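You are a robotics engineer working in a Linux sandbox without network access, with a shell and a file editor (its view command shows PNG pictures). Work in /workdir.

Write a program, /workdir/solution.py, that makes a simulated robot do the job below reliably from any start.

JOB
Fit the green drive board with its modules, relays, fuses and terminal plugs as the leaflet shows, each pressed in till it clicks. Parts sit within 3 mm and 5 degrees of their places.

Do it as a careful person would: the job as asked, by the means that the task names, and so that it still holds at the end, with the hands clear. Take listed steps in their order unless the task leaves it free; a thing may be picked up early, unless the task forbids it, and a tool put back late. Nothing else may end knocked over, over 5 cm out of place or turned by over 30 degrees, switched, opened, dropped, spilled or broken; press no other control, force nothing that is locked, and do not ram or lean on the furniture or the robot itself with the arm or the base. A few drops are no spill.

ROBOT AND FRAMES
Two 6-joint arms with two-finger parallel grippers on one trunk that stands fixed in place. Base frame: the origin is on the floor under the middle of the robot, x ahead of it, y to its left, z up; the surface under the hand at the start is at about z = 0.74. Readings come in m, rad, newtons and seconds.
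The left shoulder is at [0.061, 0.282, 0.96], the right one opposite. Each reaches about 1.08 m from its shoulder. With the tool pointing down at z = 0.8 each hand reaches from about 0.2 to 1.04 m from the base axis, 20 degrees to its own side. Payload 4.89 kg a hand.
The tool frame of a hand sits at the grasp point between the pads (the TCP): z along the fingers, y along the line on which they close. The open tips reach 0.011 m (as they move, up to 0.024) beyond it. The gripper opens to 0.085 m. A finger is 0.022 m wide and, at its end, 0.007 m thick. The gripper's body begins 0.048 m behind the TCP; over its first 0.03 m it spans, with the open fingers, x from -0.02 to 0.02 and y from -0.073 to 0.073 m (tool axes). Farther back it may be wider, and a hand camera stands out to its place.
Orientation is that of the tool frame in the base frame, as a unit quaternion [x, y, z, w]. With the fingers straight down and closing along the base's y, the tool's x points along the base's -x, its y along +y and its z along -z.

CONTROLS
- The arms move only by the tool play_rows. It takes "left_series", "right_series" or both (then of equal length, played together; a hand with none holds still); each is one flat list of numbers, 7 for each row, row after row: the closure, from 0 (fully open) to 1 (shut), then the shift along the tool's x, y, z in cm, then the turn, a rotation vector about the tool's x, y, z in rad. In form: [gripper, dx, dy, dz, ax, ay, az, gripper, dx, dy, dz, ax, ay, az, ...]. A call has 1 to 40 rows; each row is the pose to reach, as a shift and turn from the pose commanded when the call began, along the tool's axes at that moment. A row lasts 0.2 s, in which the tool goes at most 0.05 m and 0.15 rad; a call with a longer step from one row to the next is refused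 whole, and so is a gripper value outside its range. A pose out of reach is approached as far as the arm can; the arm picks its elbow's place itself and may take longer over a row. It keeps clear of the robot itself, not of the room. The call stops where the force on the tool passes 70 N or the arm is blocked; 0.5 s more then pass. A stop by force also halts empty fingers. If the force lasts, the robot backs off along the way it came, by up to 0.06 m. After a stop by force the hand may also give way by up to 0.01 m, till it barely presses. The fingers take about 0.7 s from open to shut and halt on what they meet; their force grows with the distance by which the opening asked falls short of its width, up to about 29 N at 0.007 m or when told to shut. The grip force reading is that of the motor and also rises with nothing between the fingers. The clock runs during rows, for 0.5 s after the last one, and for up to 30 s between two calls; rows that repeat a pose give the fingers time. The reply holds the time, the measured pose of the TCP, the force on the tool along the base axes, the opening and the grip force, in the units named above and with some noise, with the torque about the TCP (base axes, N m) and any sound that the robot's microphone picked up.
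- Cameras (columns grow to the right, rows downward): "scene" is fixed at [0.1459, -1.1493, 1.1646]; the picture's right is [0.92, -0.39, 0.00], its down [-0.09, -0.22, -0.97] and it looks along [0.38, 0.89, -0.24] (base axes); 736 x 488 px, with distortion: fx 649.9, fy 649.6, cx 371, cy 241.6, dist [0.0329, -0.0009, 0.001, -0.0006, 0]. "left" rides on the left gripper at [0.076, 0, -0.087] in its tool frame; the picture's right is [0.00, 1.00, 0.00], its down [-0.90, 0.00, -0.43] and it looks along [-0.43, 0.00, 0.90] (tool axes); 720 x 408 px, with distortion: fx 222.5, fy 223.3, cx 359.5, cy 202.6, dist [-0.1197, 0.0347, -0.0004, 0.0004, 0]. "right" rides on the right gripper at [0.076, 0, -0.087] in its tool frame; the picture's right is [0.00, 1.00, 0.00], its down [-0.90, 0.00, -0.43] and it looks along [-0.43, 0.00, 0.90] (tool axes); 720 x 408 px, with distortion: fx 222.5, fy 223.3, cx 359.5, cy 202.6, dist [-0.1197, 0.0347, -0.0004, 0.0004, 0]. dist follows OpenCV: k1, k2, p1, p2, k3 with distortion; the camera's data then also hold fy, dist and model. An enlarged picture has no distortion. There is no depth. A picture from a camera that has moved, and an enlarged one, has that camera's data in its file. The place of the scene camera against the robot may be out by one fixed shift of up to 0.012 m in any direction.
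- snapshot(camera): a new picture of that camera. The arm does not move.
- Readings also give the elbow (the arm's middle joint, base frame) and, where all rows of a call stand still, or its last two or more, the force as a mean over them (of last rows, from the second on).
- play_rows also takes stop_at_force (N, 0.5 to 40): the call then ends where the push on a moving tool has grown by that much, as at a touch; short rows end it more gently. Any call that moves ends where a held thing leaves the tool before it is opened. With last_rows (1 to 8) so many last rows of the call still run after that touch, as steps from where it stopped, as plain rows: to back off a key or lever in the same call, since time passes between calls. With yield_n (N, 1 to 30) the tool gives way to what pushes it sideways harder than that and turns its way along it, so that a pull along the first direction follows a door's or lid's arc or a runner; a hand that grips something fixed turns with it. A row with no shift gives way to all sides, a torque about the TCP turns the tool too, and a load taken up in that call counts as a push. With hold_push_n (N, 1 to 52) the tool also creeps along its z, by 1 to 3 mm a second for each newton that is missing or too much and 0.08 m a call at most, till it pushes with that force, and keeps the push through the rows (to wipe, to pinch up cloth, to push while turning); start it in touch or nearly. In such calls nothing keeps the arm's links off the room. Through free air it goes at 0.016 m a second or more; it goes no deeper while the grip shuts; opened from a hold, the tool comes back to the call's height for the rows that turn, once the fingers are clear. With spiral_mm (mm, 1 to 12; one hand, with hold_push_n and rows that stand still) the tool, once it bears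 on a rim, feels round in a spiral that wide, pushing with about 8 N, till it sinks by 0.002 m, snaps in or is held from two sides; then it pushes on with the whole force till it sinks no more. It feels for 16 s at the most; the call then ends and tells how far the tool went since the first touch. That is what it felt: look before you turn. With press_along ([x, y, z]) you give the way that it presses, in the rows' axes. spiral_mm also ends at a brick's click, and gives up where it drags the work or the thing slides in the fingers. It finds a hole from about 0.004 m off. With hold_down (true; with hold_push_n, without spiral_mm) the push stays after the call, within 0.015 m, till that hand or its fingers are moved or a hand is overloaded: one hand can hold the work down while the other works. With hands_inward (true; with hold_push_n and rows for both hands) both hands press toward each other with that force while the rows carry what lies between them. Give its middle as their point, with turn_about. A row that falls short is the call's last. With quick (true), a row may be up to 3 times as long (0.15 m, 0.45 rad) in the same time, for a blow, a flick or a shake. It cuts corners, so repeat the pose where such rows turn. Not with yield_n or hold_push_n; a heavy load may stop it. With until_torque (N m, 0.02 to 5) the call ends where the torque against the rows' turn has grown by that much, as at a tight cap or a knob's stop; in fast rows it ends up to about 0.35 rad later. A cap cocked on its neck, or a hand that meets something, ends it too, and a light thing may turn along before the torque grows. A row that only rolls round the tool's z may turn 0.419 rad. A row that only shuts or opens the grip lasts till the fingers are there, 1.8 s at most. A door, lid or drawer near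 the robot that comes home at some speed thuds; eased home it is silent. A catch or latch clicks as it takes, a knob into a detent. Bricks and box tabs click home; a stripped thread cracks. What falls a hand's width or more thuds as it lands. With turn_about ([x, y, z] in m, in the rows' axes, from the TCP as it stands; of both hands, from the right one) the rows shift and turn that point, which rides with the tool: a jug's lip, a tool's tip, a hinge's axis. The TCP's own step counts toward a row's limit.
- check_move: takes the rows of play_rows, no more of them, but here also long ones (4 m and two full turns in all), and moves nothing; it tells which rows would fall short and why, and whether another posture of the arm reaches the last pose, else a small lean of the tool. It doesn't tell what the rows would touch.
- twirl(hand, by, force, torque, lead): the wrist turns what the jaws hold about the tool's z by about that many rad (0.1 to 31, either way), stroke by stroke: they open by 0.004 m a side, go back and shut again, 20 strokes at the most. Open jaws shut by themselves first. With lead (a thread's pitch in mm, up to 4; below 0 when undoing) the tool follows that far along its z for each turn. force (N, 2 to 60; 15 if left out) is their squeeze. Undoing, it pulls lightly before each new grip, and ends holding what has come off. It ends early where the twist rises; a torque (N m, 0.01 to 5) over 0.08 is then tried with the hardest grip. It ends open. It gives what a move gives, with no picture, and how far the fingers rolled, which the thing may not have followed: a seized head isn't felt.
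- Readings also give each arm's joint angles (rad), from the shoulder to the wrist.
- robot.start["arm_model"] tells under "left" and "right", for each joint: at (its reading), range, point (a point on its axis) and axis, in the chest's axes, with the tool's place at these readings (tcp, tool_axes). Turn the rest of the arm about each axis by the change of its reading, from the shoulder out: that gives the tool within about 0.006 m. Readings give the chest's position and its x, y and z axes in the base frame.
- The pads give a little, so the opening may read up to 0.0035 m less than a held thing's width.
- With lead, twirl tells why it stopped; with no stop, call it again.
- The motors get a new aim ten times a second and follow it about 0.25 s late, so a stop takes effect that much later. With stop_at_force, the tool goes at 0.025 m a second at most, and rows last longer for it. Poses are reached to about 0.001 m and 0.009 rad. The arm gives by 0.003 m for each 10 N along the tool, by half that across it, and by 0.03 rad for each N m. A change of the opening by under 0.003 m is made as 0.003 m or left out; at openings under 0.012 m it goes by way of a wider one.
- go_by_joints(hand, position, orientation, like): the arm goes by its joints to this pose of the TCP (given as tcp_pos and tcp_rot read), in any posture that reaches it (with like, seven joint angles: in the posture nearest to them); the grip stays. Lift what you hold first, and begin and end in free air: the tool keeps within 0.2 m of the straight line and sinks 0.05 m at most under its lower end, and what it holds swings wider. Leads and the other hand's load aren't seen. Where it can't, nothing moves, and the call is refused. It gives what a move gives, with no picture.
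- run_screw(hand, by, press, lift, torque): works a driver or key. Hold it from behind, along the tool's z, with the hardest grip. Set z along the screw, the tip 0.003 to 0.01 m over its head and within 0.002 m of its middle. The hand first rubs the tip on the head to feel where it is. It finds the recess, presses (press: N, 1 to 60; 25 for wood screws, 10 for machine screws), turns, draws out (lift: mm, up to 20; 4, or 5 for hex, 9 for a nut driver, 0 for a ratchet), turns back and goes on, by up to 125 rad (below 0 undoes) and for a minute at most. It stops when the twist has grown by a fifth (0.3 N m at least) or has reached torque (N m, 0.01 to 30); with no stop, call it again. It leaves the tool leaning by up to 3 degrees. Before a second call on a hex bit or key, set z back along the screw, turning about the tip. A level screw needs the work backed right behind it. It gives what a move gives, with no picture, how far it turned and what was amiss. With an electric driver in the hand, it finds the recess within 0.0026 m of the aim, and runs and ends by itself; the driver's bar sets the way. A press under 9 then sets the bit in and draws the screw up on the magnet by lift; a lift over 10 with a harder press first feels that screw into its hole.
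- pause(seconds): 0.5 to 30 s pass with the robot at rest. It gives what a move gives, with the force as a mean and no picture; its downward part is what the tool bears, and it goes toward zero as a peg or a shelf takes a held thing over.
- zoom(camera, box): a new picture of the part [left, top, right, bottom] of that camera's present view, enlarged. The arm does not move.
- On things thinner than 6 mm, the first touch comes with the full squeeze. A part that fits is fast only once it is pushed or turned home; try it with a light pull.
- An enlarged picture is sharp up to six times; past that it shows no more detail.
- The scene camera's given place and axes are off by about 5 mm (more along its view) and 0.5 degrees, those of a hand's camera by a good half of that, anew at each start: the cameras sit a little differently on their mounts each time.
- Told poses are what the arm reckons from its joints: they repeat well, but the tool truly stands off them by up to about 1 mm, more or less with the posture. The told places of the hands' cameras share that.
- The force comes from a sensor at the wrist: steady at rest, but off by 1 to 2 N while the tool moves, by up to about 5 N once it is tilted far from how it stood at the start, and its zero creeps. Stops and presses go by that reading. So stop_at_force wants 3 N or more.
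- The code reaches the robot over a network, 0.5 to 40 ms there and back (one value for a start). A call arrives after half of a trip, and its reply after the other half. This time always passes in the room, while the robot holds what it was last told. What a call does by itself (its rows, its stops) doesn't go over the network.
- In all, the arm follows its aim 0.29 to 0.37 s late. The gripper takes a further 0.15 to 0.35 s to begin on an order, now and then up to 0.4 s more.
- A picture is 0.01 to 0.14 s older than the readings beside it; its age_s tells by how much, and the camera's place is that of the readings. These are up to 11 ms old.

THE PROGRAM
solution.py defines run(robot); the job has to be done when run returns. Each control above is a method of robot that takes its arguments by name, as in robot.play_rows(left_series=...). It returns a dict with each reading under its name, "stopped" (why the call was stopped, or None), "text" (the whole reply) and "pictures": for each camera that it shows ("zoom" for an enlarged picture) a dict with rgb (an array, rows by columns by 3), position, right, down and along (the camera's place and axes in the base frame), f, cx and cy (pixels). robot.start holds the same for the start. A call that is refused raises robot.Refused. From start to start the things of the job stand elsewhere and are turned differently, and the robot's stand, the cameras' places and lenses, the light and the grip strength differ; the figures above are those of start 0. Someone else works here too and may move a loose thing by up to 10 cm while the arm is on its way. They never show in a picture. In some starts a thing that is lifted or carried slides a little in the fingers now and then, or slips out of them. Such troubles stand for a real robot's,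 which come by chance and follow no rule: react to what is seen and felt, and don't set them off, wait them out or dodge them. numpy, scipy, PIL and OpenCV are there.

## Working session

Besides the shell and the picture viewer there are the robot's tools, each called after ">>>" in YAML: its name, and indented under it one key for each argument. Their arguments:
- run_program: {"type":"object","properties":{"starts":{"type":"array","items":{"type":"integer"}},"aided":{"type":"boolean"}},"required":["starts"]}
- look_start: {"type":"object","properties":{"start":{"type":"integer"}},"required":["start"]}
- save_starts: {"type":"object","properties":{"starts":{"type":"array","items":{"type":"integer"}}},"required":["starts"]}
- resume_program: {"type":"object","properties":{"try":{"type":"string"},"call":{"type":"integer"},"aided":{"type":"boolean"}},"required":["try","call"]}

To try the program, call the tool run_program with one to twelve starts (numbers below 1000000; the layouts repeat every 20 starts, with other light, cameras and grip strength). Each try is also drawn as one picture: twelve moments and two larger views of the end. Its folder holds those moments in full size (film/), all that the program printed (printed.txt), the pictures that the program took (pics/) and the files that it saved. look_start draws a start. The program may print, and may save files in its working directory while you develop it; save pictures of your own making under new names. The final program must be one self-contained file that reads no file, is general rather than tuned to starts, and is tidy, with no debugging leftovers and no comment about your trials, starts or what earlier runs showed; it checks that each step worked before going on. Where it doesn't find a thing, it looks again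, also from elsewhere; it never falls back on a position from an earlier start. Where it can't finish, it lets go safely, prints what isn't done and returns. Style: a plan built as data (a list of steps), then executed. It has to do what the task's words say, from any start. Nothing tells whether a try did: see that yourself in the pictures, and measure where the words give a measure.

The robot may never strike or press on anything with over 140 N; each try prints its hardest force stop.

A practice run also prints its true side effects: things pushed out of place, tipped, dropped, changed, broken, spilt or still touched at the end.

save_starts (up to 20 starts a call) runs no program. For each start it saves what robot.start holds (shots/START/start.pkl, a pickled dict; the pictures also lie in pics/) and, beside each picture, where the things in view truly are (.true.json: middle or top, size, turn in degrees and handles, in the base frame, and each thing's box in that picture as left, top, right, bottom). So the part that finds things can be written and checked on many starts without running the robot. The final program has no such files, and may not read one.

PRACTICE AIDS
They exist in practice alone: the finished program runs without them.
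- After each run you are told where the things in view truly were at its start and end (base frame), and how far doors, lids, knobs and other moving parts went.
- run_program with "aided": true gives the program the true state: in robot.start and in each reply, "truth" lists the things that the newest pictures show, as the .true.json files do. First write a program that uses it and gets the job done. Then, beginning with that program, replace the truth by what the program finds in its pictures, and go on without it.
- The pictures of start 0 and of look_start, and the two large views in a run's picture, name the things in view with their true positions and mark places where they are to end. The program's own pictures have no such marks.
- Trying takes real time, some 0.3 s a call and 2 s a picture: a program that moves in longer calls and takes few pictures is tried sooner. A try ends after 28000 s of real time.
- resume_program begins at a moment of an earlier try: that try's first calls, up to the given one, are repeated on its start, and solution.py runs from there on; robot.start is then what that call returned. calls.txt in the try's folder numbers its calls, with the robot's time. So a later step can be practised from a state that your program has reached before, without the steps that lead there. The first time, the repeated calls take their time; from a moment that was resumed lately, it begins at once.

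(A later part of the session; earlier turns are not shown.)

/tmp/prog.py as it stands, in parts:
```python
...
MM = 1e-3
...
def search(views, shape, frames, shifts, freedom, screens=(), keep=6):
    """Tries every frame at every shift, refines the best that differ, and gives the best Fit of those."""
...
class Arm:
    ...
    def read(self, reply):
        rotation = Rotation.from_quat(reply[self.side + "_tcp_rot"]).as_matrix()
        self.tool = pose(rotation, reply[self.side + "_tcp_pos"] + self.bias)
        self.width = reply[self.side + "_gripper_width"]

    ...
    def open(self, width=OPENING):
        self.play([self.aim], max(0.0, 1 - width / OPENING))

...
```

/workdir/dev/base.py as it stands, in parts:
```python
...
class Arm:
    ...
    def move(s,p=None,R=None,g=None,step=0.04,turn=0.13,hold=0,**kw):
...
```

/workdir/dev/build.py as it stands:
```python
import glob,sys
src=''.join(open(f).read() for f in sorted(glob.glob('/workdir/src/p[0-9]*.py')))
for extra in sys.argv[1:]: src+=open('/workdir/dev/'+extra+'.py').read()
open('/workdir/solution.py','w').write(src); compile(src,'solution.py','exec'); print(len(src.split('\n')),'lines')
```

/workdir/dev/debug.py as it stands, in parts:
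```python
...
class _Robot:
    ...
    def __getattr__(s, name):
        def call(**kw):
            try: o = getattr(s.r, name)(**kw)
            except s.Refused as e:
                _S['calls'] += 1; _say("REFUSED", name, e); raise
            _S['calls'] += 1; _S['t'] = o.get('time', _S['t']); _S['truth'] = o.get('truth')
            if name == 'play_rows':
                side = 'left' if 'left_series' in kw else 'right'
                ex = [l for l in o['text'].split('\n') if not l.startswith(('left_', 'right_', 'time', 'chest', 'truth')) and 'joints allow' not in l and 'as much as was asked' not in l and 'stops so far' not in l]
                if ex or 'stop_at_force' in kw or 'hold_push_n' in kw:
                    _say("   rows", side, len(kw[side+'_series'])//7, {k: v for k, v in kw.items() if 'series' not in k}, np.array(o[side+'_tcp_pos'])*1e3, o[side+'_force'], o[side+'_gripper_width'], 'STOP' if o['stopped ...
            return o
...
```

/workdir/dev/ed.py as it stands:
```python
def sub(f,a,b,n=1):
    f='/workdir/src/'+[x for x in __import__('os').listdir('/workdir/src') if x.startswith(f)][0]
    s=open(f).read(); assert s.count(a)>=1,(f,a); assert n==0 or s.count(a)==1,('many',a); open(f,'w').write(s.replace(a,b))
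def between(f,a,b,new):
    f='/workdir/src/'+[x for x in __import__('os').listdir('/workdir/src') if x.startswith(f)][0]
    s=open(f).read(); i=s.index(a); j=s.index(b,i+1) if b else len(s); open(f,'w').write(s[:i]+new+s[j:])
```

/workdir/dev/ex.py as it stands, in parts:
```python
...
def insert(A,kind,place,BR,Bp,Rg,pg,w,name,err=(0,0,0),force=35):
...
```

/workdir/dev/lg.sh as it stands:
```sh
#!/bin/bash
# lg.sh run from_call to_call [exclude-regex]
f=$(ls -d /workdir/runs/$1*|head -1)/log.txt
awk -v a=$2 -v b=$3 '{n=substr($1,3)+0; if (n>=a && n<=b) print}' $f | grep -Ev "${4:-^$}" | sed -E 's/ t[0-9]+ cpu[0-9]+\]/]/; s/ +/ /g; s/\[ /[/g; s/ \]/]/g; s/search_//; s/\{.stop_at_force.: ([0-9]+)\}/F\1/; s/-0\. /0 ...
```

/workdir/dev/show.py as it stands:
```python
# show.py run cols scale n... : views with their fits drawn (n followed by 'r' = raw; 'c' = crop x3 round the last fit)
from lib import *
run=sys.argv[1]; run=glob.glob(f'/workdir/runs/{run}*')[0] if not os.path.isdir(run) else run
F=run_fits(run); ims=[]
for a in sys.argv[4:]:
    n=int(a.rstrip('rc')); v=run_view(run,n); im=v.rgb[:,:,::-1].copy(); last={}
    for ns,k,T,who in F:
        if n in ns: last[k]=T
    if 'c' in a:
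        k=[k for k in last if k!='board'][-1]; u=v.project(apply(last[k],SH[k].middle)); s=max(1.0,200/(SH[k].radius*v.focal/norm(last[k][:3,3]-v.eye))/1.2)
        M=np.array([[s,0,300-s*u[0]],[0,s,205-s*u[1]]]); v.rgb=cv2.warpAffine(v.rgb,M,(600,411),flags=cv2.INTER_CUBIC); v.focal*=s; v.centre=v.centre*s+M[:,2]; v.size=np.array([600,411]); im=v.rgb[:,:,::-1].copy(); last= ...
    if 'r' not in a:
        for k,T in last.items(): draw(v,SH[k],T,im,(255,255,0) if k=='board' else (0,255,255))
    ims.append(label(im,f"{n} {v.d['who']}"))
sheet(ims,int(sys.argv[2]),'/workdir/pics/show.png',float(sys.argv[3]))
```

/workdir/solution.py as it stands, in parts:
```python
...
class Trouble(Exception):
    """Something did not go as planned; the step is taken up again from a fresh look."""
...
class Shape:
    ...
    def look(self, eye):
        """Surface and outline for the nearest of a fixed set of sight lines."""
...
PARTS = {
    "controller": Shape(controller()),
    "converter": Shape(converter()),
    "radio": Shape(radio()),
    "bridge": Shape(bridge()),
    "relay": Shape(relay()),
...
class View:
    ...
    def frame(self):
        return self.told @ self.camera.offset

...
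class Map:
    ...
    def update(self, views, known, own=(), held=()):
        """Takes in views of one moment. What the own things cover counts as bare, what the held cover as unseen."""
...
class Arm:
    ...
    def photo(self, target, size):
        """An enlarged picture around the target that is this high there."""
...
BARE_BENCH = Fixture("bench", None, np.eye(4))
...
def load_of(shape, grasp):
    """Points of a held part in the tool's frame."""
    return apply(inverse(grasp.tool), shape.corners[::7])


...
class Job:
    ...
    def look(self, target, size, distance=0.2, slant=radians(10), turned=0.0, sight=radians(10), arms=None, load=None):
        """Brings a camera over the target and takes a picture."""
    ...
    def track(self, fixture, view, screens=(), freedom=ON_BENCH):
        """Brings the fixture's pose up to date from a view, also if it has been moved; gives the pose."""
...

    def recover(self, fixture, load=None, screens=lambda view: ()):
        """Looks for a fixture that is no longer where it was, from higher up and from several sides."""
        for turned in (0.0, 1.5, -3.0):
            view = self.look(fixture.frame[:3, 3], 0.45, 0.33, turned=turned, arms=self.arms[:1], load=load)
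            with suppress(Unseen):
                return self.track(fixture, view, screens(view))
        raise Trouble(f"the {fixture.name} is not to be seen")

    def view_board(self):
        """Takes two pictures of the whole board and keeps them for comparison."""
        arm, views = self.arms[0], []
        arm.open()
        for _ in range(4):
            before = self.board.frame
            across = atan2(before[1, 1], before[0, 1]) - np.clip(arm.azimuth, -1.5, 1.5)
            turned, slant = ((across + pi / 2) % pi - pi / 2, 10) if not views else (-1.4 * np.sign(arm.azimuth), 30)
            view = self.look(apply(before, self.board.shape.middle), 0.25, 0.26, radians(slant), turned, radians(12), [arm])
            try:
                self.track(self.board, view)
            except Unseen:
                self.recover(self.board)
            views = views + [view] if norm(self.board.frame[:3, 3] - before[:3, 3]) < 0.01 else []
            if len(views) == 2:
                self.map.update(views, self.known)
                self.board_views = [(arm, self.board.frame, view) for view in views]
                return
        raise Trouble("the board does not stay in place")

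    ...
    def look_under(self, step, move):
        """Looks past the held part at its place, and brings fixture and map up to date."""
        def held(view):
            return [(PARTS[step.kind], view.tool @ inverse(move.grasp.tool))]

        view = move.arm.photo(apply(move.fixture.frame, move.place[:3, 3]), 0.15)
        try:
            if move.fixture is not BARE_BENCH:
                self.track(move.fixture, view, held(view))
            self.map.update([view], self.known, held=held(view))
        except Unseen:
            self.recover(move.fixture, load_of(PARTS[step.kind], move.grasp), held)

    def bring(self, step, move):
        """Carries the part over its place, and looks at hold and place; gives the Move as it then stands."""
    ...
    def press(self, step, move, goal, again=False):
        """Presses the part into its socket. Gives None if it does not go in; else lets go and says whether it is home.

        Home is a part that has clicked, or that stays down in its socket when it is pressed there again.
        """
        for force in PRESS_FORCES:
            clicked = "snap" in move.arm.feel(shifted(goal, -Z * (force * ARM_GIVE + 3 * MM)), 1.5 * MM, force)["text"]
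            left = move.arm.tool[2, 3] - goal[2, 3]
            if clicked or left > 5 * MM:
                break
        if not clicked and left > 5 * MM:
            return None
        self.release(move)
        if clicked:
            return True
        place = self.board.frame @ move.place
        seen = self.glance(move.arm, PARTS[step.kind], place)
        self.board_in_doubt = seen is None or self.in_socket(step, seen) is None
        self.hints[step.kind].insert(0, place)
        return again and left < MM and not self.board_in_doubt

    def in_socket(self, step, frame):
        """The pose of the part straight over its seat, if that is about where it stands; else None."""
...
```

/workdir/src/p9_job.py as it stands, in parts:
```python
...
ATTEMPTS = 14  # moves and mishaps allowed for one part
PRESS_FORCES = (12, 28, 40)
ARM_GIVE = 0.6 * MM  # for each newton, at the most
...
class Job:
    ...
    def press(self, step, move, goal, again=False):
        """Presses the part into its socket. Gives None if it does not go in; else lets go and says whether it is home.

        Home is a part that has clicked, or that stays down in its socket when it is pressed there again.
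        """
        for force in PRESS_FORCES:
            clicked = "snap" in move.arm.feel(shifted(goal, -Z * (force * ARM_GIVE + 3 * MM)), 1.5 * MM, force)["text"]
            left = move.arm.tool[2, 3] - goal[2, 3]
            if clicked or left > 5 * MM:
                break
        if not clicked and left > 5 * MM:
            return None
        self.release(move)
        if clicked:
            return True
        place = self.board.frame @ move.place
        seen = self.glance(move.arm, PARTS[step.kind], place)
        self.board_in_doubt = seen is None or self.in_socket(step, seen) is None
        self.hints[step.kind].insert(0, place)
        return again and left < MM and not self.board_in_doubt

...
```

```bash
cd /workdir/dev; cat > t_press.py <<'E'
from lib import *
import re
for pat in sys.argv[1:]:
  for run in sorted(glob.glob(f'/workdir/runs/{pat}')):
    seq=[]; out=[]
    for l in open(run+'/log.txt'):
        m=re.search(r"'stop_at_force': (12|28|40|\d\d)\} \[(.*?)\] \[(.*?)\] \S+ (STOP)?",l)
        if m: seq.append((m[1],np.array(m[2].split(),float),m[3],m[4],'snap' in l))
        m=re.search(r'\] press (.*) (True|False|None) =+ goal \[(.*?)\]',l)
        if m:
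            g=np.array(m[3].split(),float)
            out.append(f"{m[1][:6]}:"+'/'.join(f"{p[2]-g[2]:.1f}{'*' if s else ''}{'' if st else '~'}" for f,p,F,st,s in seq)+('' if m[2]=='True' else m[2][0])); seq=[]
    print(run[14:],' '.join(out))
E
python3 t_press.py '020_*' '019_*'
```

```text
020_start21 contro:6.0N contro:6.0N contro:7.1N contro:4.5/-0.4* conver:5.9N conver:5.9N conver:6.2N conver:4.6/-0.0* radio :5.3N radio :5.2N radio :6.5N radio :5.1N radio :5.8N radio :5.4N radio :6.9N radio :5.5N radio :5.2N radio :5.2N radio :6.5N radio :5.3N radio :5.2N radio :5.2N radio :6.6N radio :5.3N radio :5.7N radio :5.8N radio :5.4N radio :7.1N radio :4.6/-1.3* bridge:4.3/-0.8* bridge:5.0N bridge:4.8N bridge:4.9N bridge:4.5N bridge:5.1N bridge:4.9N bridge:2.9/-0.9* relay :3.6/-1.1* relay :4.1/-0.7* pink f:3.1/-1.7* yellow:3.5/-1.2* orange:4.7/-0.6* green :6.0N green :4.0/-0.6* green :5.5N green :5.7N green :3.2/-1.2*
020_start29 contro:5.0N contro:3.0/-0.5* conver:5.1N conver:5.3N conver:5.1N conver:5.3N conver:5.3N conver:5.0N conver:5.4N conver:7.1N conver:3.9/-0.6* radio :3.8/-1.0* bridge:5.7N bridge:5.5N bridge:2.7/-0.5* bridge:4.7/0.6* relay :3.8/-0.8* relay :4.4/0.3* pink f:2.9/-1.6* yellow:3.3/-0.9* orange:6.9N orange:7.2N orange:5.3N orange:7.7N orange:6.3N orange:4.3/-0.2* green :4.8N green :4.9N green :8.0N green :7.7N green :5.6N green :6.8N green :8.2N green :4.2/0.0* green :3.4/-0.8*
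020_start33 contro:6.5N contro:6.3N contro:4.9N contro:7.3N contro:4.7/-3.2* conver:1.2/-4.2* radio :2.2/-3.8* bridge:6.5N bridge:6.0N bridge:8.2N bridge:6.1N bridge:5.8N bridge:5.4N bridge:5.4N bridge:6.8N bridge:4.0/-0.1* bridge:2.5/-0.9* relay :3.9/-1.7* relay :3.6/-1.4* pink f:2.5/-1.6* yellow:3.1/-0.9* orange:6.5N orange:4.0/-3.9* green :4.5N green :3.9N green :4.0N green :6.9N green :3.9/-2.8* green :5.0N green :5.0N green :5.0N green :7.5N green :5.0N green :6.2N green :7.8N green :4.9N green :5.1N green :4.1/-0.2*
020_start36 contro:2.1/-1.6* conver:5.0N conver:2.0/-0.1* radio :5.6N radio :5.9N radio :5.8N radio :6.9N radio :5.9N radio :5.8N radio :6.2N radio :4.1/0.1* bridge:5.0N bridge:3.8/-0.8* bridge:4.7N bridge:4.6N bridge:5.1N bridge:4.9N bridge:4.5N bridge:4.5N bridge:6.0N bridge:4.4N bridge:4.6N bridge:3.4/-2.3* relay :4.6/-0.3* relay :3.3/-1.1* pink f:2.6/-1.5* yellow:2.9/-1.7* orange:4.0/-0.4* green :6.0N green :6.0N green :3.6/-0.4* green :7.2N green :7.1N green :4.3/0.1*
020_start37 contro:5.6N contro:3.8/-0.6* conver:5.1N conver:2.8/-1.3* radio :3.3/-1.9* bridge:6.3N bridge:4.7N bridge:8.1N bridge:5.5N bridge:5.6N bridge:4.1/0.0* bridge:3.6/0.0* relay :3.6/-1.6* relay :3.2/-7.9* pink f:2.8/-1.6* yellow:3.7/-0.8* orange:6.8N orange:6.9N orange:4.6/0.0* green :6.4N green :6.0N green :3.8/-1.4* green :3.9/-0.4*
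020_start38 contro:5.6N contro:5.6N contro:4.5/0.1* conver:6.2N conver:6.6N conver:5.9N conver:4.0/0.5* radio :5.8N radio :5.7N radio :5.7N radio :3.7/0.1* bridge:4.1N bridge:3.3/-0.4* bridge:5.8N bridge:3.7/-0.0* relay :3.7/-0.8* relay :4.2/0.1* pink f:3.0/-1.1* yellow:2.8/-1.4* orange:3.9/-0.2* green :5.6N green :4.7N green :7.1N green :6.9N green :4.3N green :3.4/-0.9* green :5.9N green :3.4/-0.7*
020_start39 contro:5.7N contro:6.1N contro:4.3/0.2* conver:5.3N conver:5.5N conver:5.1N conver:2.9/-0.5* radio :5.9N radio :5.7N radio :7.8N radio :4.4/0.3* bridge:5.3N bridge:5.1N bridge:6.9N bridge:7.0N bridge:5.1N bridge:5.9N bridge:8.0N bridge:4.4/0.0* bridge:2.9/-0.7* relay :3.6/-0.8* relay :4.1/-0.2* pink f:2.9/-1.2* yellow:7.1N yellow:3.0/-1.1* orange:6.5N orange:7.8N orange:4.3/0.2* green :4.1/-0.4* green :3.4/-0.8*
020_start53 contro:5.7N contro:5.4N contro:5.7N contro:7.2N contro:6.0N contro:4.5/-0.1* conver:5.0N conver:4.7N conver:4.5N conver:4.7N conver:5.8N conver:5.7N conver:7.2N conver:5.7N conver:5.7N conver:6.0N conver:5.4N conver:5.5N conver:5.7N conver:5.4N conver:5.5N conver:5.0N conver:5.9N conver:5.5N conver:3.6/-0.1* radio :4.9N radio :4.1/-0.2* bridge:4.4N bridge:2.6/-0.6* bridge:3.9/-0.1* relay :3.8/-0.6* relay :3.5/-0.8* pink f:3.2/-0.8* yellow:3.0/-1.3* orange:4.2/-0.2* green :5.7N green :3.2/-0.5* green :4.2/-0.3*
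019_start12 contro:-1.6* conver:-0.7* radio :-1.8* bridge:0.2* bridge:-0.3* relay :-0.2* relay :0.5* pink f:-1.2* yellow:-1.1* orange:-1.0* green :0.0* green :0.4*
019_start13 contro:-0.5* conver:-1.4* radio :-4.6* bridge:0.0* bridge:-2.0* relay :-0.5*
019_start14 contro:0.2* conver:-0.9* radio :-1.7* bridge:-0.6* bridge:-0.8* relay :-1.0* relay :0.1* pink f:-1.0* yellow:1.6* orange:0.2* green :-0.4* green :0.4*
019_start15 contro:-0.6* conver:-0.8* radio :-0.1* bridge:-0.2* bridge:-0.8* relay :-0.8* relay :-0.0* pink f:-1.2* yellow:-1.9* orange:-0.1* green :-1.2* green :-0.8*
019_start16 contro:-0.4* conver:-0.7* radio :-0.4* bridge:0.7* bridge:-0.5* relay :-1.0* relay :-0.8*
019_start17 contro:0.2* conver:-0.7* radio :-0.3* bridge:0.1* bridge:-0.8* relay :-0.6* relay :-0.9* pink f:-1.8* yellow:-1.2* orange:0.3* green :8.0N green :5.5N green :0.7* green :-0.3*
019_start18 contro:-0.2* conver:0.2* radio :-0.7* bridge:0.1* bridge:-2.0* relay :-0.8* relay :-0.0* pink f:1.7/0.8F pink f:-1.0* yellow:-1.6* orange:-0.0* green :-0.6* green :-1.2*
019_start19 contro:-0.2* conver:-4.2* radio :-1.0* bridge:0.1* bridge:-1.0* relay :-1.9* relay :-0.2* pink f:-1.5* yellow:-1.2* orange:7.7N orange:6.5N orange:-0.3/-11.5~F orange:2.0/-14.0~F orange:-2.6* green :-0.6* green :-0.8*
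019_start5 contro:-0.4* conver:-0.9* radio :0.0* bridge:0.3* bridge:-0.5* relay :-0.9* relay :-1.7* pink f:-1.4* yellow:-1.5* orange:-0.4* green :-1.2* green :0.1*
```

```bash
cd /workdir/dev; python3 - <<'E'
from ed import *
sub('p9','PRESS_FORCES = (12, 28, 40)','PRESS_FORCES = (28, 40)')
sub('p9','left > 5 * MM','left > 6 * MM',0)
E
python3 sm.py '020_*' | grep -E '==|fu|yellow|\[|REPLAN|GUARDED|NONE' | sed 's/ e[0-9]* P:None//g' | cut -c1-220
```

```text
== 020_start21
 [inspect c43: no loose part of its shape is th]
c687 v188 pink fu up0.0 r>fuse e86
c708 v193 pink fu up1.0 r>board e68 *snap P:True
c735 v200 yellow  up0.0 r>fuse [pick c742: the fingers did not close on the]
c749 v203 yellow  up0.0 l>fuse e69
c774 v208 yellow  up1.0 r>board e80 *snap P:True
== 020_start29
c446 v119 pink fu up0.0 r>fuse e83(-1.3 -0.0 0.6|-0 0 -0) REPLAN>fuse e88
c470 v126 pink fu up1.0 r>board e77 *snap P:True
c500 v133 yellow  up0.0 l>fuse e73
c524 v138 yellow  up1.0 r>board e74 *snap P:True
== 020_start33
c404 v105 relay up0.0 NONE NONE NONE r>bench e77
c472 v122 pink fu up0.0 l>fuse e87
c498 v127 pink fu up1.0 r>board e80 *snap P:True
c525 v134 yellow  up0.0 r>fuse e72
c546 v139 yellow  up1.0 r>board e82 *snap P:True
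== 020_start36
c383 v105 bridge up1.0 r>board [bring c393: the part slipped out of the fing]
c541 v143 pink fu up0.0 r>bench e86
c561 v148 pink fu up0.0 r>fuse e69
c582 v153 pink fu up1.0 r>board e72 *snap P:True
c609 v160 yellow  up0.0 l>fuse
c631 v165 yellow  up0.0 l>fuse e68
c656 v170 yellow  up1.0 r>board e81 *snap P:True
== 020_start37
c382 v104 pink fu up0.0 l>fuse e85
c407 v109 pink fu up1.0 r>board e82 *snap P:True
c434 v116 yellow  up0.0 r>bench e85
c455 v121 yellow  up0.0 r>fuse e73
c476 v126 yellow  up1.0 r>board e83 *snap P:True
== 020_start38
c372 v102 pink fu up0.0 l>bench e90
c395 v107 pink fu up0.0 l>fuse e56
c420 v112 pink fu up1.0 r>board e76 *snap P:True
c447 v119 yellow  up0.0 r>bench e93
c468 v124 yellow  up0.0 l>fuse e87
c494 v129 yellow  up1.0 r>board e79 *snap P:True
== 020_start39
c428 v115 pink fu up0.0 r>bench e77
c449 v120 pink fu up0.0 r>bench e77
c469 v125 pink fu up0.0 r>bench e78
c489 v130 pink fu up0.0 l>fuse e65
c514 v135 pink fu up1.0 r>board e76 *snap P:True
c541 v142 yellow  up0.0 l>fuse e61
c566 v147 yellow  up1.0 r>board e77 *snap P:True
== 020_start53
 [inspect c44: no loose part of its shape is th] [inspect c48: no loose part of its shape is th]
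c548 v149 relay up0.0 NONE NONE NONE r>bench e67
c614 v166 pink fu up0.0 l>fuse e79 MISS e76 MISS e79 MISS e78 MISS
c664 v177 pink fu up0.0 l>fuse e78
c690 v182 pink fu up1.0 r>board e78 *snap P:True
c717 v189 yellow  up0.0 r>fuse [pick c724: the fingers did not close on the]
c731 v192 yellow  up0.0 r>bench e84
c751 v197 yellow  up0.0 r>fuse e83
c772 v202 yellow  up1.0 r>board e85 *snap P:True
```

```bash
cd /workdir/dev; ./lg.sh 020_start53 614 690 | cut -c1-200; ./lg.sh 020_start53 717 726 | cut -c1-200; ./lg.sh 020_start21 735 744 | cut -c1-200; grep -n -A8 'fingers did not close' /dev/null; python3 show.py 020_start53 3 0.8 167 168 169 170 171 190
```

```text
[c614 v166] inspect near [165, 166] pink fuse s2142 c0.91 e0.64 p=[719.8 -349.2 744.6] up=[0 -1 0.02] yaw=7
[c614 v166] inspect bench [165, 166] pink fuse s2154 c0.92 e0.64 p=[719.8 -349.2 744.6] up=[0 -1 0.02] yaw=7
[c614 v166] find pink fuse p=[719.8 -349.2 743.9] up=[0 -1 0.02] yaw=7
[c614 v166] first_move left -> fuse stand p=[-30 0 4.5] up=[0 0 1] yaw=0 | w28.0 gap12.0 tip[0 -6.1 10.2] z[0 0.64 -0.77]
[c619 v167] glance graded [167] s755 c0.60 e0.74 p=[720.1 -349.1 743.9] up=[0 -1 0.02] yaw=7
[c621 v167] rows left 18 F5 [716.4 -321.7 766.1] [-3.9, 1.9, -0.7] 0.0395 
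[c626 v168] hold 168 s534 c0.75 e0.79 p=[859.7 -184.6 807.9] up=[0 0 1] yaw=-90
[c626 v168] measure_hold moved [-0.02 -0.02 0.01] rot [0 -0.1 -0]
[c627 v169] track near [169] stand s2129 c0.88 e0.83 p=[859.8 -214.2 740] up=[0 0 1] yaw=-90
[c629 v169] rows left 12 F5 [838.4 -183.9 785.3] [-2.9, -0.3, 2.9] 0.0279 
[c630 v169] rows left 14 F3 [838.4 -183.7 780.6] [-2.4, -0.4, 3.1] 0.0279 STOP 
[c630 v169] set_down False fuse stand goal [837.954 -184.19 772.447]
[c633 v170] hold 170 s518 c0.75 e0.76 p=[859.4 -184.3 808.5] up=[0 0 1] yaw=-90
[c633 v170] measure_hold moved [0.12 0.09 0.08] rot [0.1 0 0]
[c634 v171] track near [171] stand s1951 c0.86 e0.68 p=[860.2 -215.9 740] up=[0 0 1] yaw=-90
[c636 v171] rows left 12 F5 [838.5 -186.2 785.2] [-2.1, -0.5, 3.5] 0.0279 
[c637 v171] rows left 14 F3 [838.8 -185.1 781.1] [-2.9, -0.5, 4.0] 0.0279 STOP 
[c637 v171] set_down False fuse stand goal [838.388 -185.681 772.434]
[c640 v172] hold 172 s523 c0.76 e0.79 p=[860.3 -186.4 808.3] up=[0 0.01 1] yaw=-91
[c640 v172] measure_hold moved [-0.07 -0.02 -0.03] rot [0 0.1 0]
[c641 v173] track near [173] stand s2162 c0.89 e0.83 p=[859.9 -214.4 740] up=[0 0 1] yaw=-90
[c643 v173] rows left 12 F5 [839.2 -183.8 785.1] [-2.3, -0.5, 3.3] 0.0279 
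[c644 v173] rows left 14 F3 [839.4 -184.2 780.8] [-2.4, -0.7, 3.3] 0.0279 STOP 
[c644 v173] set_down False fuse stand goal [839.678 -184.136 772.502]
[c647 v174] hold 174 s522 c0.80 e0.78 p=[860.2 -183.9 808.5] up=[0 0 1] yaw=-90
[c647 v174] measure_hold moved [0.15 -0.02 0.09] rot [0 0.1 0]
[c648 v175] track near [175] stand s1932 c0.86 e0.66 p=[860.6 -215.9 740] up=[0 0 1] yaw=-91
[c650 v175] rows left 12 F5 [837.7 -185.2 785.4] [-2.8, -0.8, 3.2] 0.0279 
[c651 v175] rows left 14 F3 [838.1 -185 780.6] [-2.8, -0.4, 2.9] 0.0279 STOP 
[c651 v175] set_down False fuse stand goal [837.553 -185.505 772.499]
[c655 v175] rows left 35 F3 [770 -214.3 766.2] [-3.3, 0.1, 4.0] 0.0279 STOP 
[c662 v176] inspect near [176] pink fuse s1131 c0.97 e0.73 p=[795.4 -225.5 744] up=[0 -1 0.02] yaw=67
[c664 v177] inspect near [176, 177] pink fuse s2254 c0.89 e0.64 p=[796 -225.8 744] up=[0 -1 0.02] yaw=67
[c664 v177] inspect bench [176, 177] pink fuse s2252 c0.90 e0.64 p=[795.9 -225.8 744] up=[0 1 0.02] yaw=-113
[c664 v177] find pink fuse p=[796 -225.8 744] up=[0 -1 0.02] yaw=67
[c664 v177] first_move left -> fuse stand p=[-30 0 4.5] up=[0 0 1] yaw=0 | w28.0 gap12.0 tip[0 -6.1 10.2] z[0 0.64 -0.77]
[c669 v178] glance graded [178] s792 c0.72 e0.70 p=[795.1 -225.6 744] up=[0 -1 0.02] yaw=67
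[c671 v178] rows left 18 F5 [769.3 -213.7 765.8] [-3.7, 0.0, 2.7] 0.0401 
[c676 v179] hold 179 s518 c0.81 e0.78 p=[860.9 -186.3 807.6] up=[0 0.01 1] yaw=-91
[c676 v179] measure_hold moved [-0.12 0.02 -0.07] rot [-0.1 0.1 0]
[c677 v180] track near [180] stand s2200 c0.89 e0.85 p=[860.4 -215.3 740] up=[0 0 1] yaw=-91
[c679 v180] rows left 11 F5 [839.4 -184.3 786.2] [-2.6, -0.5, 3.5] 0.0279 
[c680 v180] rows left 14 F3 [839.5 -184.6 774.1] [-2.4, 0.1, 4.2] 0.0279 STOP 
[c682 v180] set_down True fuse stand goal [839.488 -184.992 773.206]
[c688 v181] inspect near [181] pink fuse s474 c0.96 e0.60 p=[860.6 -184.6 744.5] up=[0 0 1] yaw=-92
[c690 v182] inspect near [181, 182] pink fuse s1067 c0.89 e0.57 p=[860.8 -184.8 744.5] up=[0 0 1] yaw=-91
[c690 v182] inspect bench [181, 182] pink fuse s639 c0.62 e0.27 p=[857.7 -200.2 754.5] up=[-1 0 0.03] yaw=81
[c690 v182] inspect anyhow [181, 182] pink fuse s1106 c0.86 e0.54 p=[859.8 -181.4 746.2] up=[0.12 0.03 0.99] yaw=89
[c690 v182] find pink fuse p=[860.8 -184.8 744.5] up=[0 0 1] yaw=-91
[c690 v182] first_move right -> board p=[85 -46 18.5] up=[0 0 1] yaw=0 | w8.8 gap12.0 tip[0 0 12.5] z[0 0 -1]
[c717 v189] inspect near [188, 189] yellow fuse s2345 c0.90 e0.71 p=[827.5 -294.8 744.6] up=[0 1 0.02] yaw=-13
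[c717 v189] inspect bench [188, 189] yellow fuse s2342 c0.90 e0.71 p=[827.5 -294.8 744.6] up=[0 -1 0.02] yaw=167
[c717 v189] find yellow fuse p=[827.5 -294.8 743.9] up=[0 1 0.02] yaw=-13
[c717 v189] first_move right -> fuse stand p=[-30 0 4.5] up=[0 0 1] yaw=180 | w28.0 gap12.0 tip[0 6.2 10.6] z[0 -0.71 -0.71]
[c720 v190] glance graded [190] s1277 c0.96 e0.94 p=[827.8 -294.2 743.9] up=[0 1 0.02] yaw=-13
[c722 v190] rows right 18 F5 [821.2 -320 766.1] [-0.2, 0.0, 5.7] 0.0401 
[c724 v190] pick RAISED Trouble the fingers did not close on the part as expected
[c735 v200] inspect near [199, 200] yellow fuse s2284 c0.94 e0.72 p=[673.9 -175.9 745] up=[0 -1 0.02] yaw=161
[c735 v200] inspect bench [199, 200] yellow fuse s2286 c0.94 e0.72 p=[673.9 -175.9 745] up=[0 -1 0.02] yaw=161
[c735 v200] find yellow fuse p=[673.9 -175.9 743.9] up=[0 -1 0.02] yaw=161
[c735 v200] first_move right -> fuse stand p=[-30 0 4.5] up=[0 0 1] yaw=0 | w28.0 gap12.0 tip[0 -4.4 11.2] z[0 0.77 -0.64]
[c738 v201] glance graded [201] s1156 c0.90 e0.90 p=[674.3 -175.3 743.9] up=[0 -1 0.02] yaw=161
[c740 v201] rows right 18 F5 [666.1 -200 766.4] [0.2, -0.5, -0.7] 0.04 
[c742 v201] pick RAISED Trouble the fingers did not close on the part as expected
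```

View /workdir/pics/show.png

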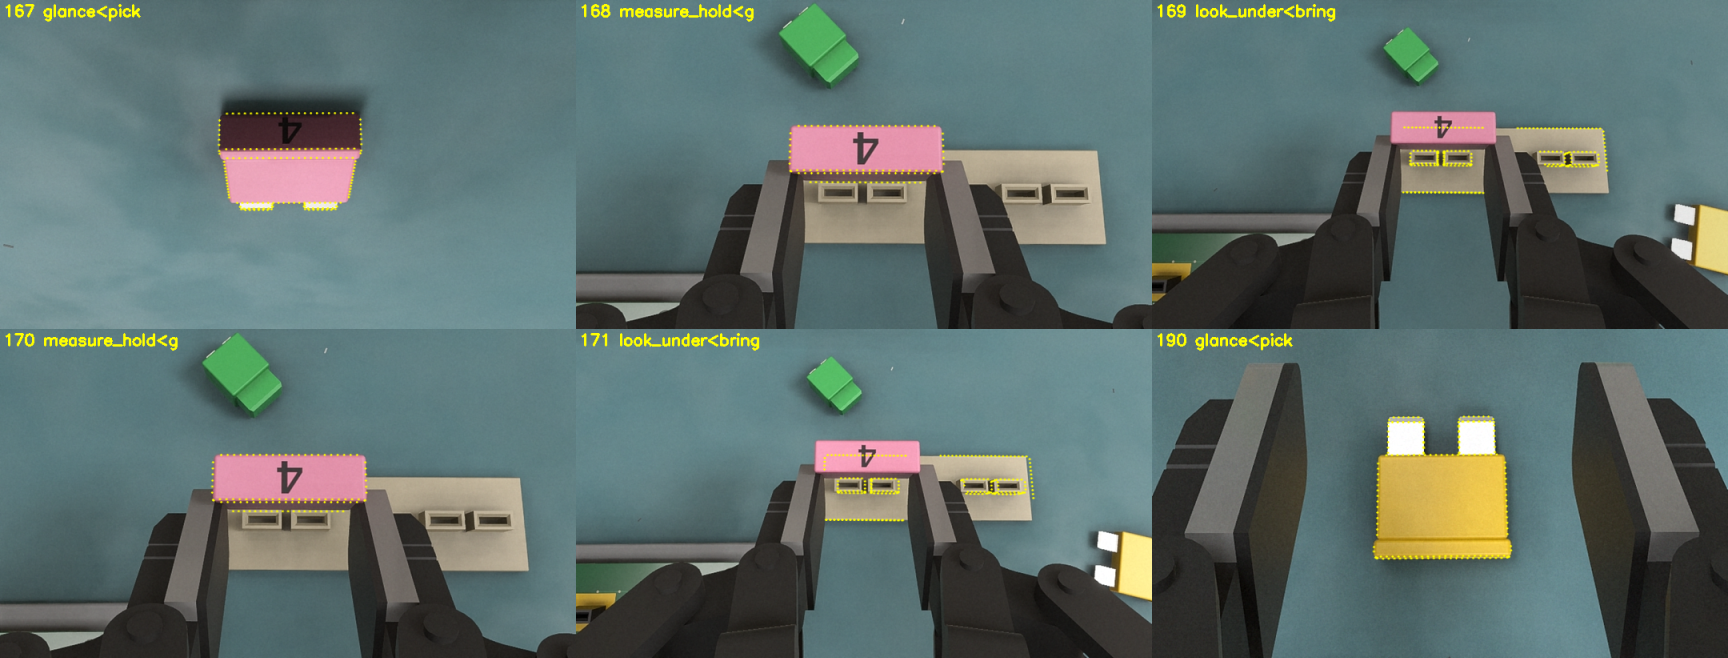

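```bash
cd /workdir/dev; head -c 600 ../runs/020_start53/calls.txt; echo; sed -n '720,726p' ../runs/020_start53/calls.txt | cut -c1-250; ls ../runs/020_start53 | grep -v pkl; grep -h -B3 'fingers did not close' ../runs/01[79]_*/log.txt | cut -c1-200;  python3 show.py 020_start53 3 0.8 189 190 191;
```

```text
1 2.1 s play_rows
2 4.6 s play_rows
3 4.6 s zoom
4 6.9 s play_rows
5 6.9 s zoom
6 9.2 s play_rows
7 9.2 s zoom
8 10.9 s play_rows
9 13.2 s play_rows
10 13.2 s zoom
11 15.5 s play_rows
12 15.5 s zoom
13 17.8 s play_rows
14 17.8 s zoom
15 28.1 s play_rows
16 33.0 s play_rows
17 33.0 s zoom
18 37.2 s play_rows
19 37.2 s zoom
20 41.4 s play_rows
21 41.4 s zoom
22 45.5 s play_rows
23 45.5 s zoom
24 52.9 s play_rows
25 54.1 s play_rows
26 59.6 s play_rows
27 61.1 s play_rows
28 61.1 s zoom
29 65.3 s play_rows
30 65.3 s zoom
31 69.5 s play_rows
32 69.5 s zoom
33 73.6 s play_rows
34 73.6 s zoom
35 77.
720 1566.9 s zoom
721 1568.3 s play_rows
722 1572.5 s play_rows
723 1574.0 s play_rows
724 1575.7 s play_rows
725 1576.8 s play_rows
726 1579.1 s play_rows
calls.txt
film
film.png
log.txt
pics
printed.txt
solution.py
[c178 v51 t388 cpu60] first_move left -> board p=[-17.    2.   18.5] up=[0. 0. 1.] yaw=0 | w26.0 gap12.0 tip[ 0.   3.9 10.9] z[ 0.    0.09 -1.  ]
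[c183 v52 t413 cpu60]    glance graded [52] s3186 c0.59 e0.83 p=[ 741.9 -188.2  740. ] up=[-0.  0.  1.] yaw=-71
[c185 v52 t419 cpu60]    rows left 16 {'stop_at_force': 5} [ 744.2 -187.8  774.5] [0.3, 0.5, 0.5] 0.038  
[c187 v52 t421 cpu60] pick RAISED Trouble the fingers did not close on the part as expected
--
[c47 v18 t103 cpu23] first_move left -> board p=[-70.  -46.   18.5] up=[0. 0. 1.] yaw=0 | w24.6 gap12.0 tip[-0.1  0.   9.7] z[ 0.  0. -1.]
[c50 v19 t109 cpu23]    glance graded [19] s2275 c0.74 e0.84 p=[807.4 141.7 740. ] up=[-0.  0.  1.] yaw=20
[c52 v19 t114 cpu23]    rows left 16 {'stop_at_force': 5} [807.3 142.3 773. ] [0.2, 0.1, 0.2] 0.0367  
[c54 v19 t118 cpu23] pick RAISED Trouble the fingers did not close on the part as expected
--
[c461 v121 t1081 cpu129]    rows right 18 {'stop_at_force': 5} [460.1 256.8 783. ] [-0.4, -0.1, -0.8] 0.0365  right hand out of reach, approached as far as the arm can: row 14 (row 14: the arm would m
[c462 v121 t1083 cpu129]    rows right 18 {'stop_at_force': 5} [459.2 257.1 778.4] [-0.4, -0.1, -0.8] 0.0365  right hand out of reach, approached as far as the arm can: row 8 (row 8: the arm would mee
[c463 v121 t1085 cpu129]    rows right 1 {} [458.8 257.5 779.2] [0.0, 0.2, -0.4] 0.0 STOP stopped in row 1 (right hand): the held thing left the tool; the commanded pose is now the measured one
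[c464 v121 t1086 cpu129] pick RAISED Trouble the fingers did not close on the part as expected
--
[c70 v25 t159 cpu29] first_move right -> board p=[ -5.  -46.   18.5] up=[0. 0. 1.] yaw=0 | w22.0 gap12.0 tip[1.2 0.  2.5] z[ 0.  0. -1.]
[c73 v26 t167 cpu29]    glance graded [26] s1561 c0.82 e0.90 p=[ 425.8 -310.5  740. ] up=[ 0. -0.  1.] yaw=25
[c75 v26 t172 cpu29]    rows right 18 {'stop_at_force': 5} [ 426.8 -310.4  765.8] [0.2, 0.8, 0.8] 0.0343  
[c77 v26 t175 cpu29] pick RAISED Trouble the fingers did not close on the part as expected
--
[c165 v49 t382 cpu56] first_move left -> board p=[-75.    2.   18.5] up=[0. 0. 1.] yaw=0 | w26.0 gap12.0 tip[ 0.   2.4 10.7] z[ 0.  0. -1.]
[c168 v50 t390 cpu56]    glance graded [50] s3094 c0.53 e0.83 p=[761.4  99.  740. ] up=[0. 0. 1.] yaw=60
[c170 v50 t396 cpu56]    rows left 16 {'stop_at_force': 5} [759.4 100.4 774.3] [-0.1, 0.5, 0.1] 0.038  
[c172 v50 t399 cpu56] pick RAISED Trouble the fingers did not close on the part as expected
```

View /workdir/pics/show.png

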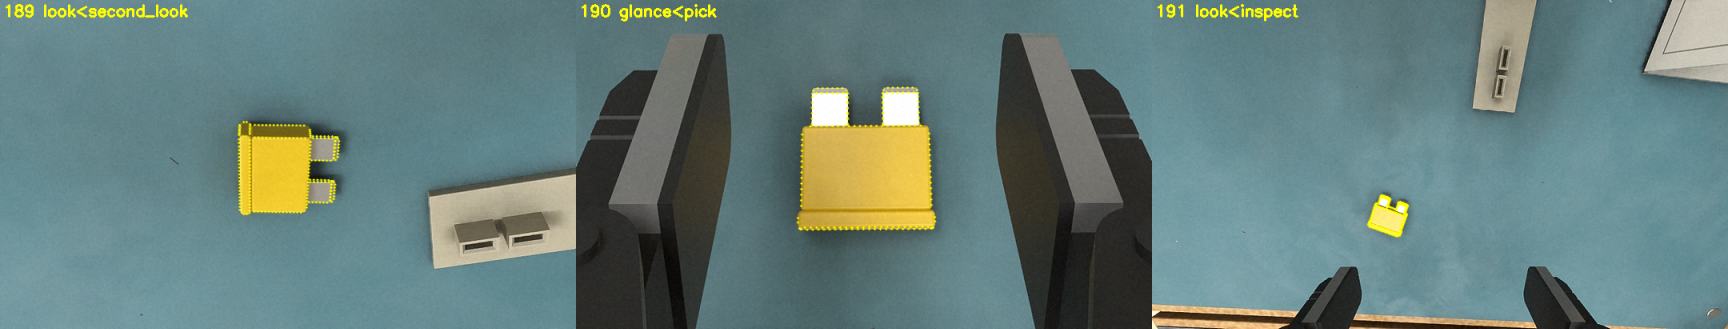

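```bash
cd /workdir/dev; for spec in "020_start53 717 731" "020_start21 735 749" "019_start17 70 84" "019_start18 165 180"; do set -- $spec; ./lg.sh $1 $2 $3 | grep -E '\] find' | cut -c1-120; done; sed -n '740,743p' ../runs/020_start21/calls.txt; sed -n '75,78p' ../runs/019_start17/calls.txt;  sed -n '170,173p' ../runs/019_start18/calls.txt; sed -n '621,623p' ../runs/020_start53/calls.txt; sed -n '671,673p' ../runs/020_start53/calls.txt
python3 - <<'E'
s=open('/workdir/dev/debug.py').read()
s=s.replace("if ex or 'stop_at_force' in kw","if ex or (kw[side+'_series'][0] == 1 and len(kw[side+'_series']) == 7) or 'stop_at_force' in kw")
s=s.replace("o[side+'_gripper_width'], 'STOP'","o[side+'_gripper_width'], 'STOP'")
open('/workdir/dev/debug.py','w').write(s)
E
```

```text
[c717 v189] find yellow fuse p=[827.5 -294.8 743.9] up=[0 1 0.02] yaw=-13
[c731 v192] find yellow fuse p=[785.1 -341.1 743.9] up=[0 1 0.02] yaw=-18
[c735 v200] find yellow fuse p=[673.9 -175.9 743.9] up=[0 -1 0.02] yaw=161
[c749 v203] find yellow fuse p=[710.4 -133 743.9] up=[0 -1 0.02] yaw=153
[c70 v25] find converter p=[425.6 -310.2 740] up=[0 0 1] yaw=26
[c84 v28] find converter p=[360.2 -364.6 740] up=[0 0 1] yaw=31
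[c165 v49] find bridge p=[761.4 99.2 740] up=[0 0 1] yaw=60
[c179 v52] find bridge p=[784.1 176.2 740] up=[0 0 1] yaw=46
740 1546.7 s play_rows
741 1548.2 s play_rows
742 1549.8 s play_rows
743 1551.1 s play_rows
75 172.3 s play_rows
76 173.7 s play_rows
77 175.2 s play_rows
78 176.4 s play_rows
170 395.7 s play_rows
171 397.1 s play_rows
172 398.6 s play_rows
173 399.9 s play_rows
621 1349.8 s play_rows
622 1351.3 s play_rows
623 1352.8 s play_rows
671 1454.7 s play_rows
672 1456.0 s play_rows
673 1457.4 s play_rows
```

```bash
cd /workdir/dev; python3 - <<'E'
from ed import *
between('p9','''    def recover(self, fixture''','''    def view_board(self):''','''    def locate(self, fixture, view, load=None, screens=lambda view: ()):
        """Tracks a fixture; if it is no longer in the view, looks from higher up and from several sides."""
        for turned in (None, 0.0, 1.5, -3.0):
            if turned is not None:
                view = self.look(fixture.frame[:3, 3], 0.45, 0.33, turned=turned, arms=self.arms[:1], load=load)
            with suppress(Unseen):
                self.track(fixture, view, screens(view))
                return view
        raise Trouble(f"the {fixture.name} is not to be seen")

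''')
sub('p9','''            try:
                self.track(self.board, view)
            except Unseen:
                self.recover(self.board)
''','''            self.locate(self.board, view)
''')
sub('p9','''        try:
            if move.fixture is not BARE_BENCH:
                self.track(move.fixture, view, held(view))
            self.map.update([view], self.known, held=held(view))
        except Unseen:
            self.recover(move.fixture, load_of(PARTS[step.kind], move.grasp), held)
''','''        if move.fixture is not BARE_BENCH:
            view = self.locate(move.fixture, view, load_of(PARTS[step.kind], move.grasp), held)
        self.map.update([view], self.known, held=held(view))
''')
sub('p9','''        self.board_in_doubt = seen is None or self.in_socket(step, seen) is None
        self.hints[step.kind].insert(0, place)
''','''        self.hints[step.kind].insert(0, place)
        self.locate(self.board, move.arm.photo(place[:3, 3], 0.2))
        self.board_in_doubt = seen is None or self.in_socket(step, seen) is None
''')
E
cd ..; python3 dev/build.py; python3 - <<'E'
import ast,re,collections
src=open('/workdir/solution.py').read(); t=ast.parse(src)
used=collections.Counter()
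for n in ast.walk(t):
    if isinstance(n,ast.Name) and isinstance(n.ctx,ast.Load): used[n.id]+=1
    if isinstance(n,ast.Attribute) and isinstance(n.ctx,ast.Load): used[n.attr]+=1
defs=set()
for n in ast.walk(t):
    if isinstance(n,(ast.FunctionDef,ast.ClassDef)): defs.add(n.name)
    if isinstance(n,ast.Name) and isinstance(n.ctx,ast.Store): defs.add(n.id)
    if isinstance(n,ast.Attribute) and isinstance(n.ctx,ast.Store): defs.add(n.attr)
    if isinstance(n,(ast.Import,ast.ImportFrom)): defs|={a.asname or a.name for a in n.names}
print('unused',[d for d in defs if not used[d]])
for f in ast.walk(t):
    if isinstance(f,ast.FunctionDef):
        loads={n.id for n in ast.walk(f) if isinstance(n,ast.Name) and isinstance(n.ctx,ast.Load)}
        st={n.id for n in ast.walk(f) if isinstance(n,ast.Name) and isinstance(n.ctx,ast.Store)}|{a.arg for a in f.args.args}
        if st-loads-{'_','self'}: print(f.name,st-loads-{'_','self'})
L=[(i+1,l) for i,l in enumerate(src.split('\n')) if len(l)>120]; print(len(L))
for i,l in L: print(i,len(l),l)
E
```

```text
1857 lines
unused ['partial', '__init__', 'run', '_']
25
501 124     axes = [(start + step * np.arange(count)).astype("f4") for start, step, count in zip(TONE_START, TONE_STEP, TONE_COUNT)]
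503 123     for base, shade, white in product(bases, (0.5, 0.65, 0.8, 1, 1.25), np.linspace(0, sqrt(sheen), 1 + sheen // 12) ** 2):
610 128         change = np.min([norm(np.sqrt(rgb + 8) - np.roll(earlier, by, (0, 1))) for by in product((-1, 0, 1), repeat=2)], axis=0)
700 121                                  cv2.INTER_LINEAR, borderMode=cv2.BORDER_REPLICATE) for aside in (-1.5, 0, 1.5)], axis=0)
707 125     miss = offsets[best[1]] + pitch * np.clip(0.5 * (left - right) / np.minimum(left - 2 * middle + right, -1e-6), -0.5, 0.5)
737 122     frames = [refine([patch.view], patch.shape, frame, APART, (1.5, 1), screens) for patch in patches if len(patches) > 1]
753 126         total = sum(patch.scores(frame, reach)[move[:, 1] + reach, move[:, 0] + reach] for patch, move in zip(patches, moves))
754 123         total = total - np.maximum(TABLE - 3 * MM - lowest(shape, frame) - shifts[:, 2], 0)  # nothing sinks into the bench
783 121     return search(views, shape, frames, level_shifts(reach, shape.grain), NEAR_BENCH if views[1:] else ON_BENCH, screens)
788 121     frames = [shape.centred(turn(k * pi / 10 * Z) @ aligning(up, Z), place) for up in directions(130) for k in range(20)]
815 128             trials.append(trial(shifted(frame, (drop * way + aside * y) * MM), doubt, 0, SLID, np.c_[np.cross(y, way), y, way]))
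913 122         xs, ys = (np.arange(np.ceil(low - extra), high + extra) * MM for low, high in zip(corners.min(0), corners.max(0)))
966 125                 masks = [view.silhouette(*thing, margin * view.focal / norm(thing[1][:3, 3] - view.eye)) for thing in things]
1030 125             firmness = (np.minimum(overlap, 9 * MM) + 0.5 * np.minimum(spread, 7 * MM) + 0.2 * np.minimum(swallowed, 18 * MM)
1031 130                         - 0.25 * norm(contact[:, :2]) - 0.1 * abs(contact[:, 2] - centre[2]) - 0.05 * (abs(asides) + depths)) / MM
1151 122         depths = np.linspace(self.tool[2, 3] - goal[2, 3], 0, int(min(abs(self.tool[2, 3] - goal[2, 3]) / pitch, 36)) + 2)
1154 123             self.play([self.tool @ inverse(goal) @ self.tool])  # takes back the aim, which lies beyond what bears the tool
1212 130             tool = pose(axes, target - axes @ ((distance + farther) * np.array([-sin(sight), 0, cos(sight)]) + self.mount[:3, 3]))
1226 124         middle = cv2.projectPoints(local[None], np.zeros(3), np.zeros(3), matrix, np.array(lens.get("dist", [])))[0].ravel()
1367 121             picks = ((arm, i) for i in np.argsort(-total)[:np.isfinite(total).sum()] for arm in self.arms if gap(arm, i))
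1465 123         return (distance_from(low) < 0.012) * ~self.over_board(0) * (1 - 0.8 * self.map.tape * ("yellow" in shape.colours))
1478 123                     arm.camera.gains = white_balance([view.rgb for view in self.survey_views if view.camera is arm.camera])
1481 130                 self.board.frame = pose(turn(atan2(fits[0].frame[1, 0], fits[0].frame[0, 0]) * Z), (*fits[0].frame[:2, 3], TABLE))
1495 131                 frames = [refine([view], shape, frame, UNCALIBRATED, (3, 2, 1.5, 1, 1, 0.7)) for view, frame in zip(views, frames)]
1544 124             view = self.look(apply(before, self.board.shape.middle), 0.25, 0.26, radians(slant), turned, radians(12), [arm])
```

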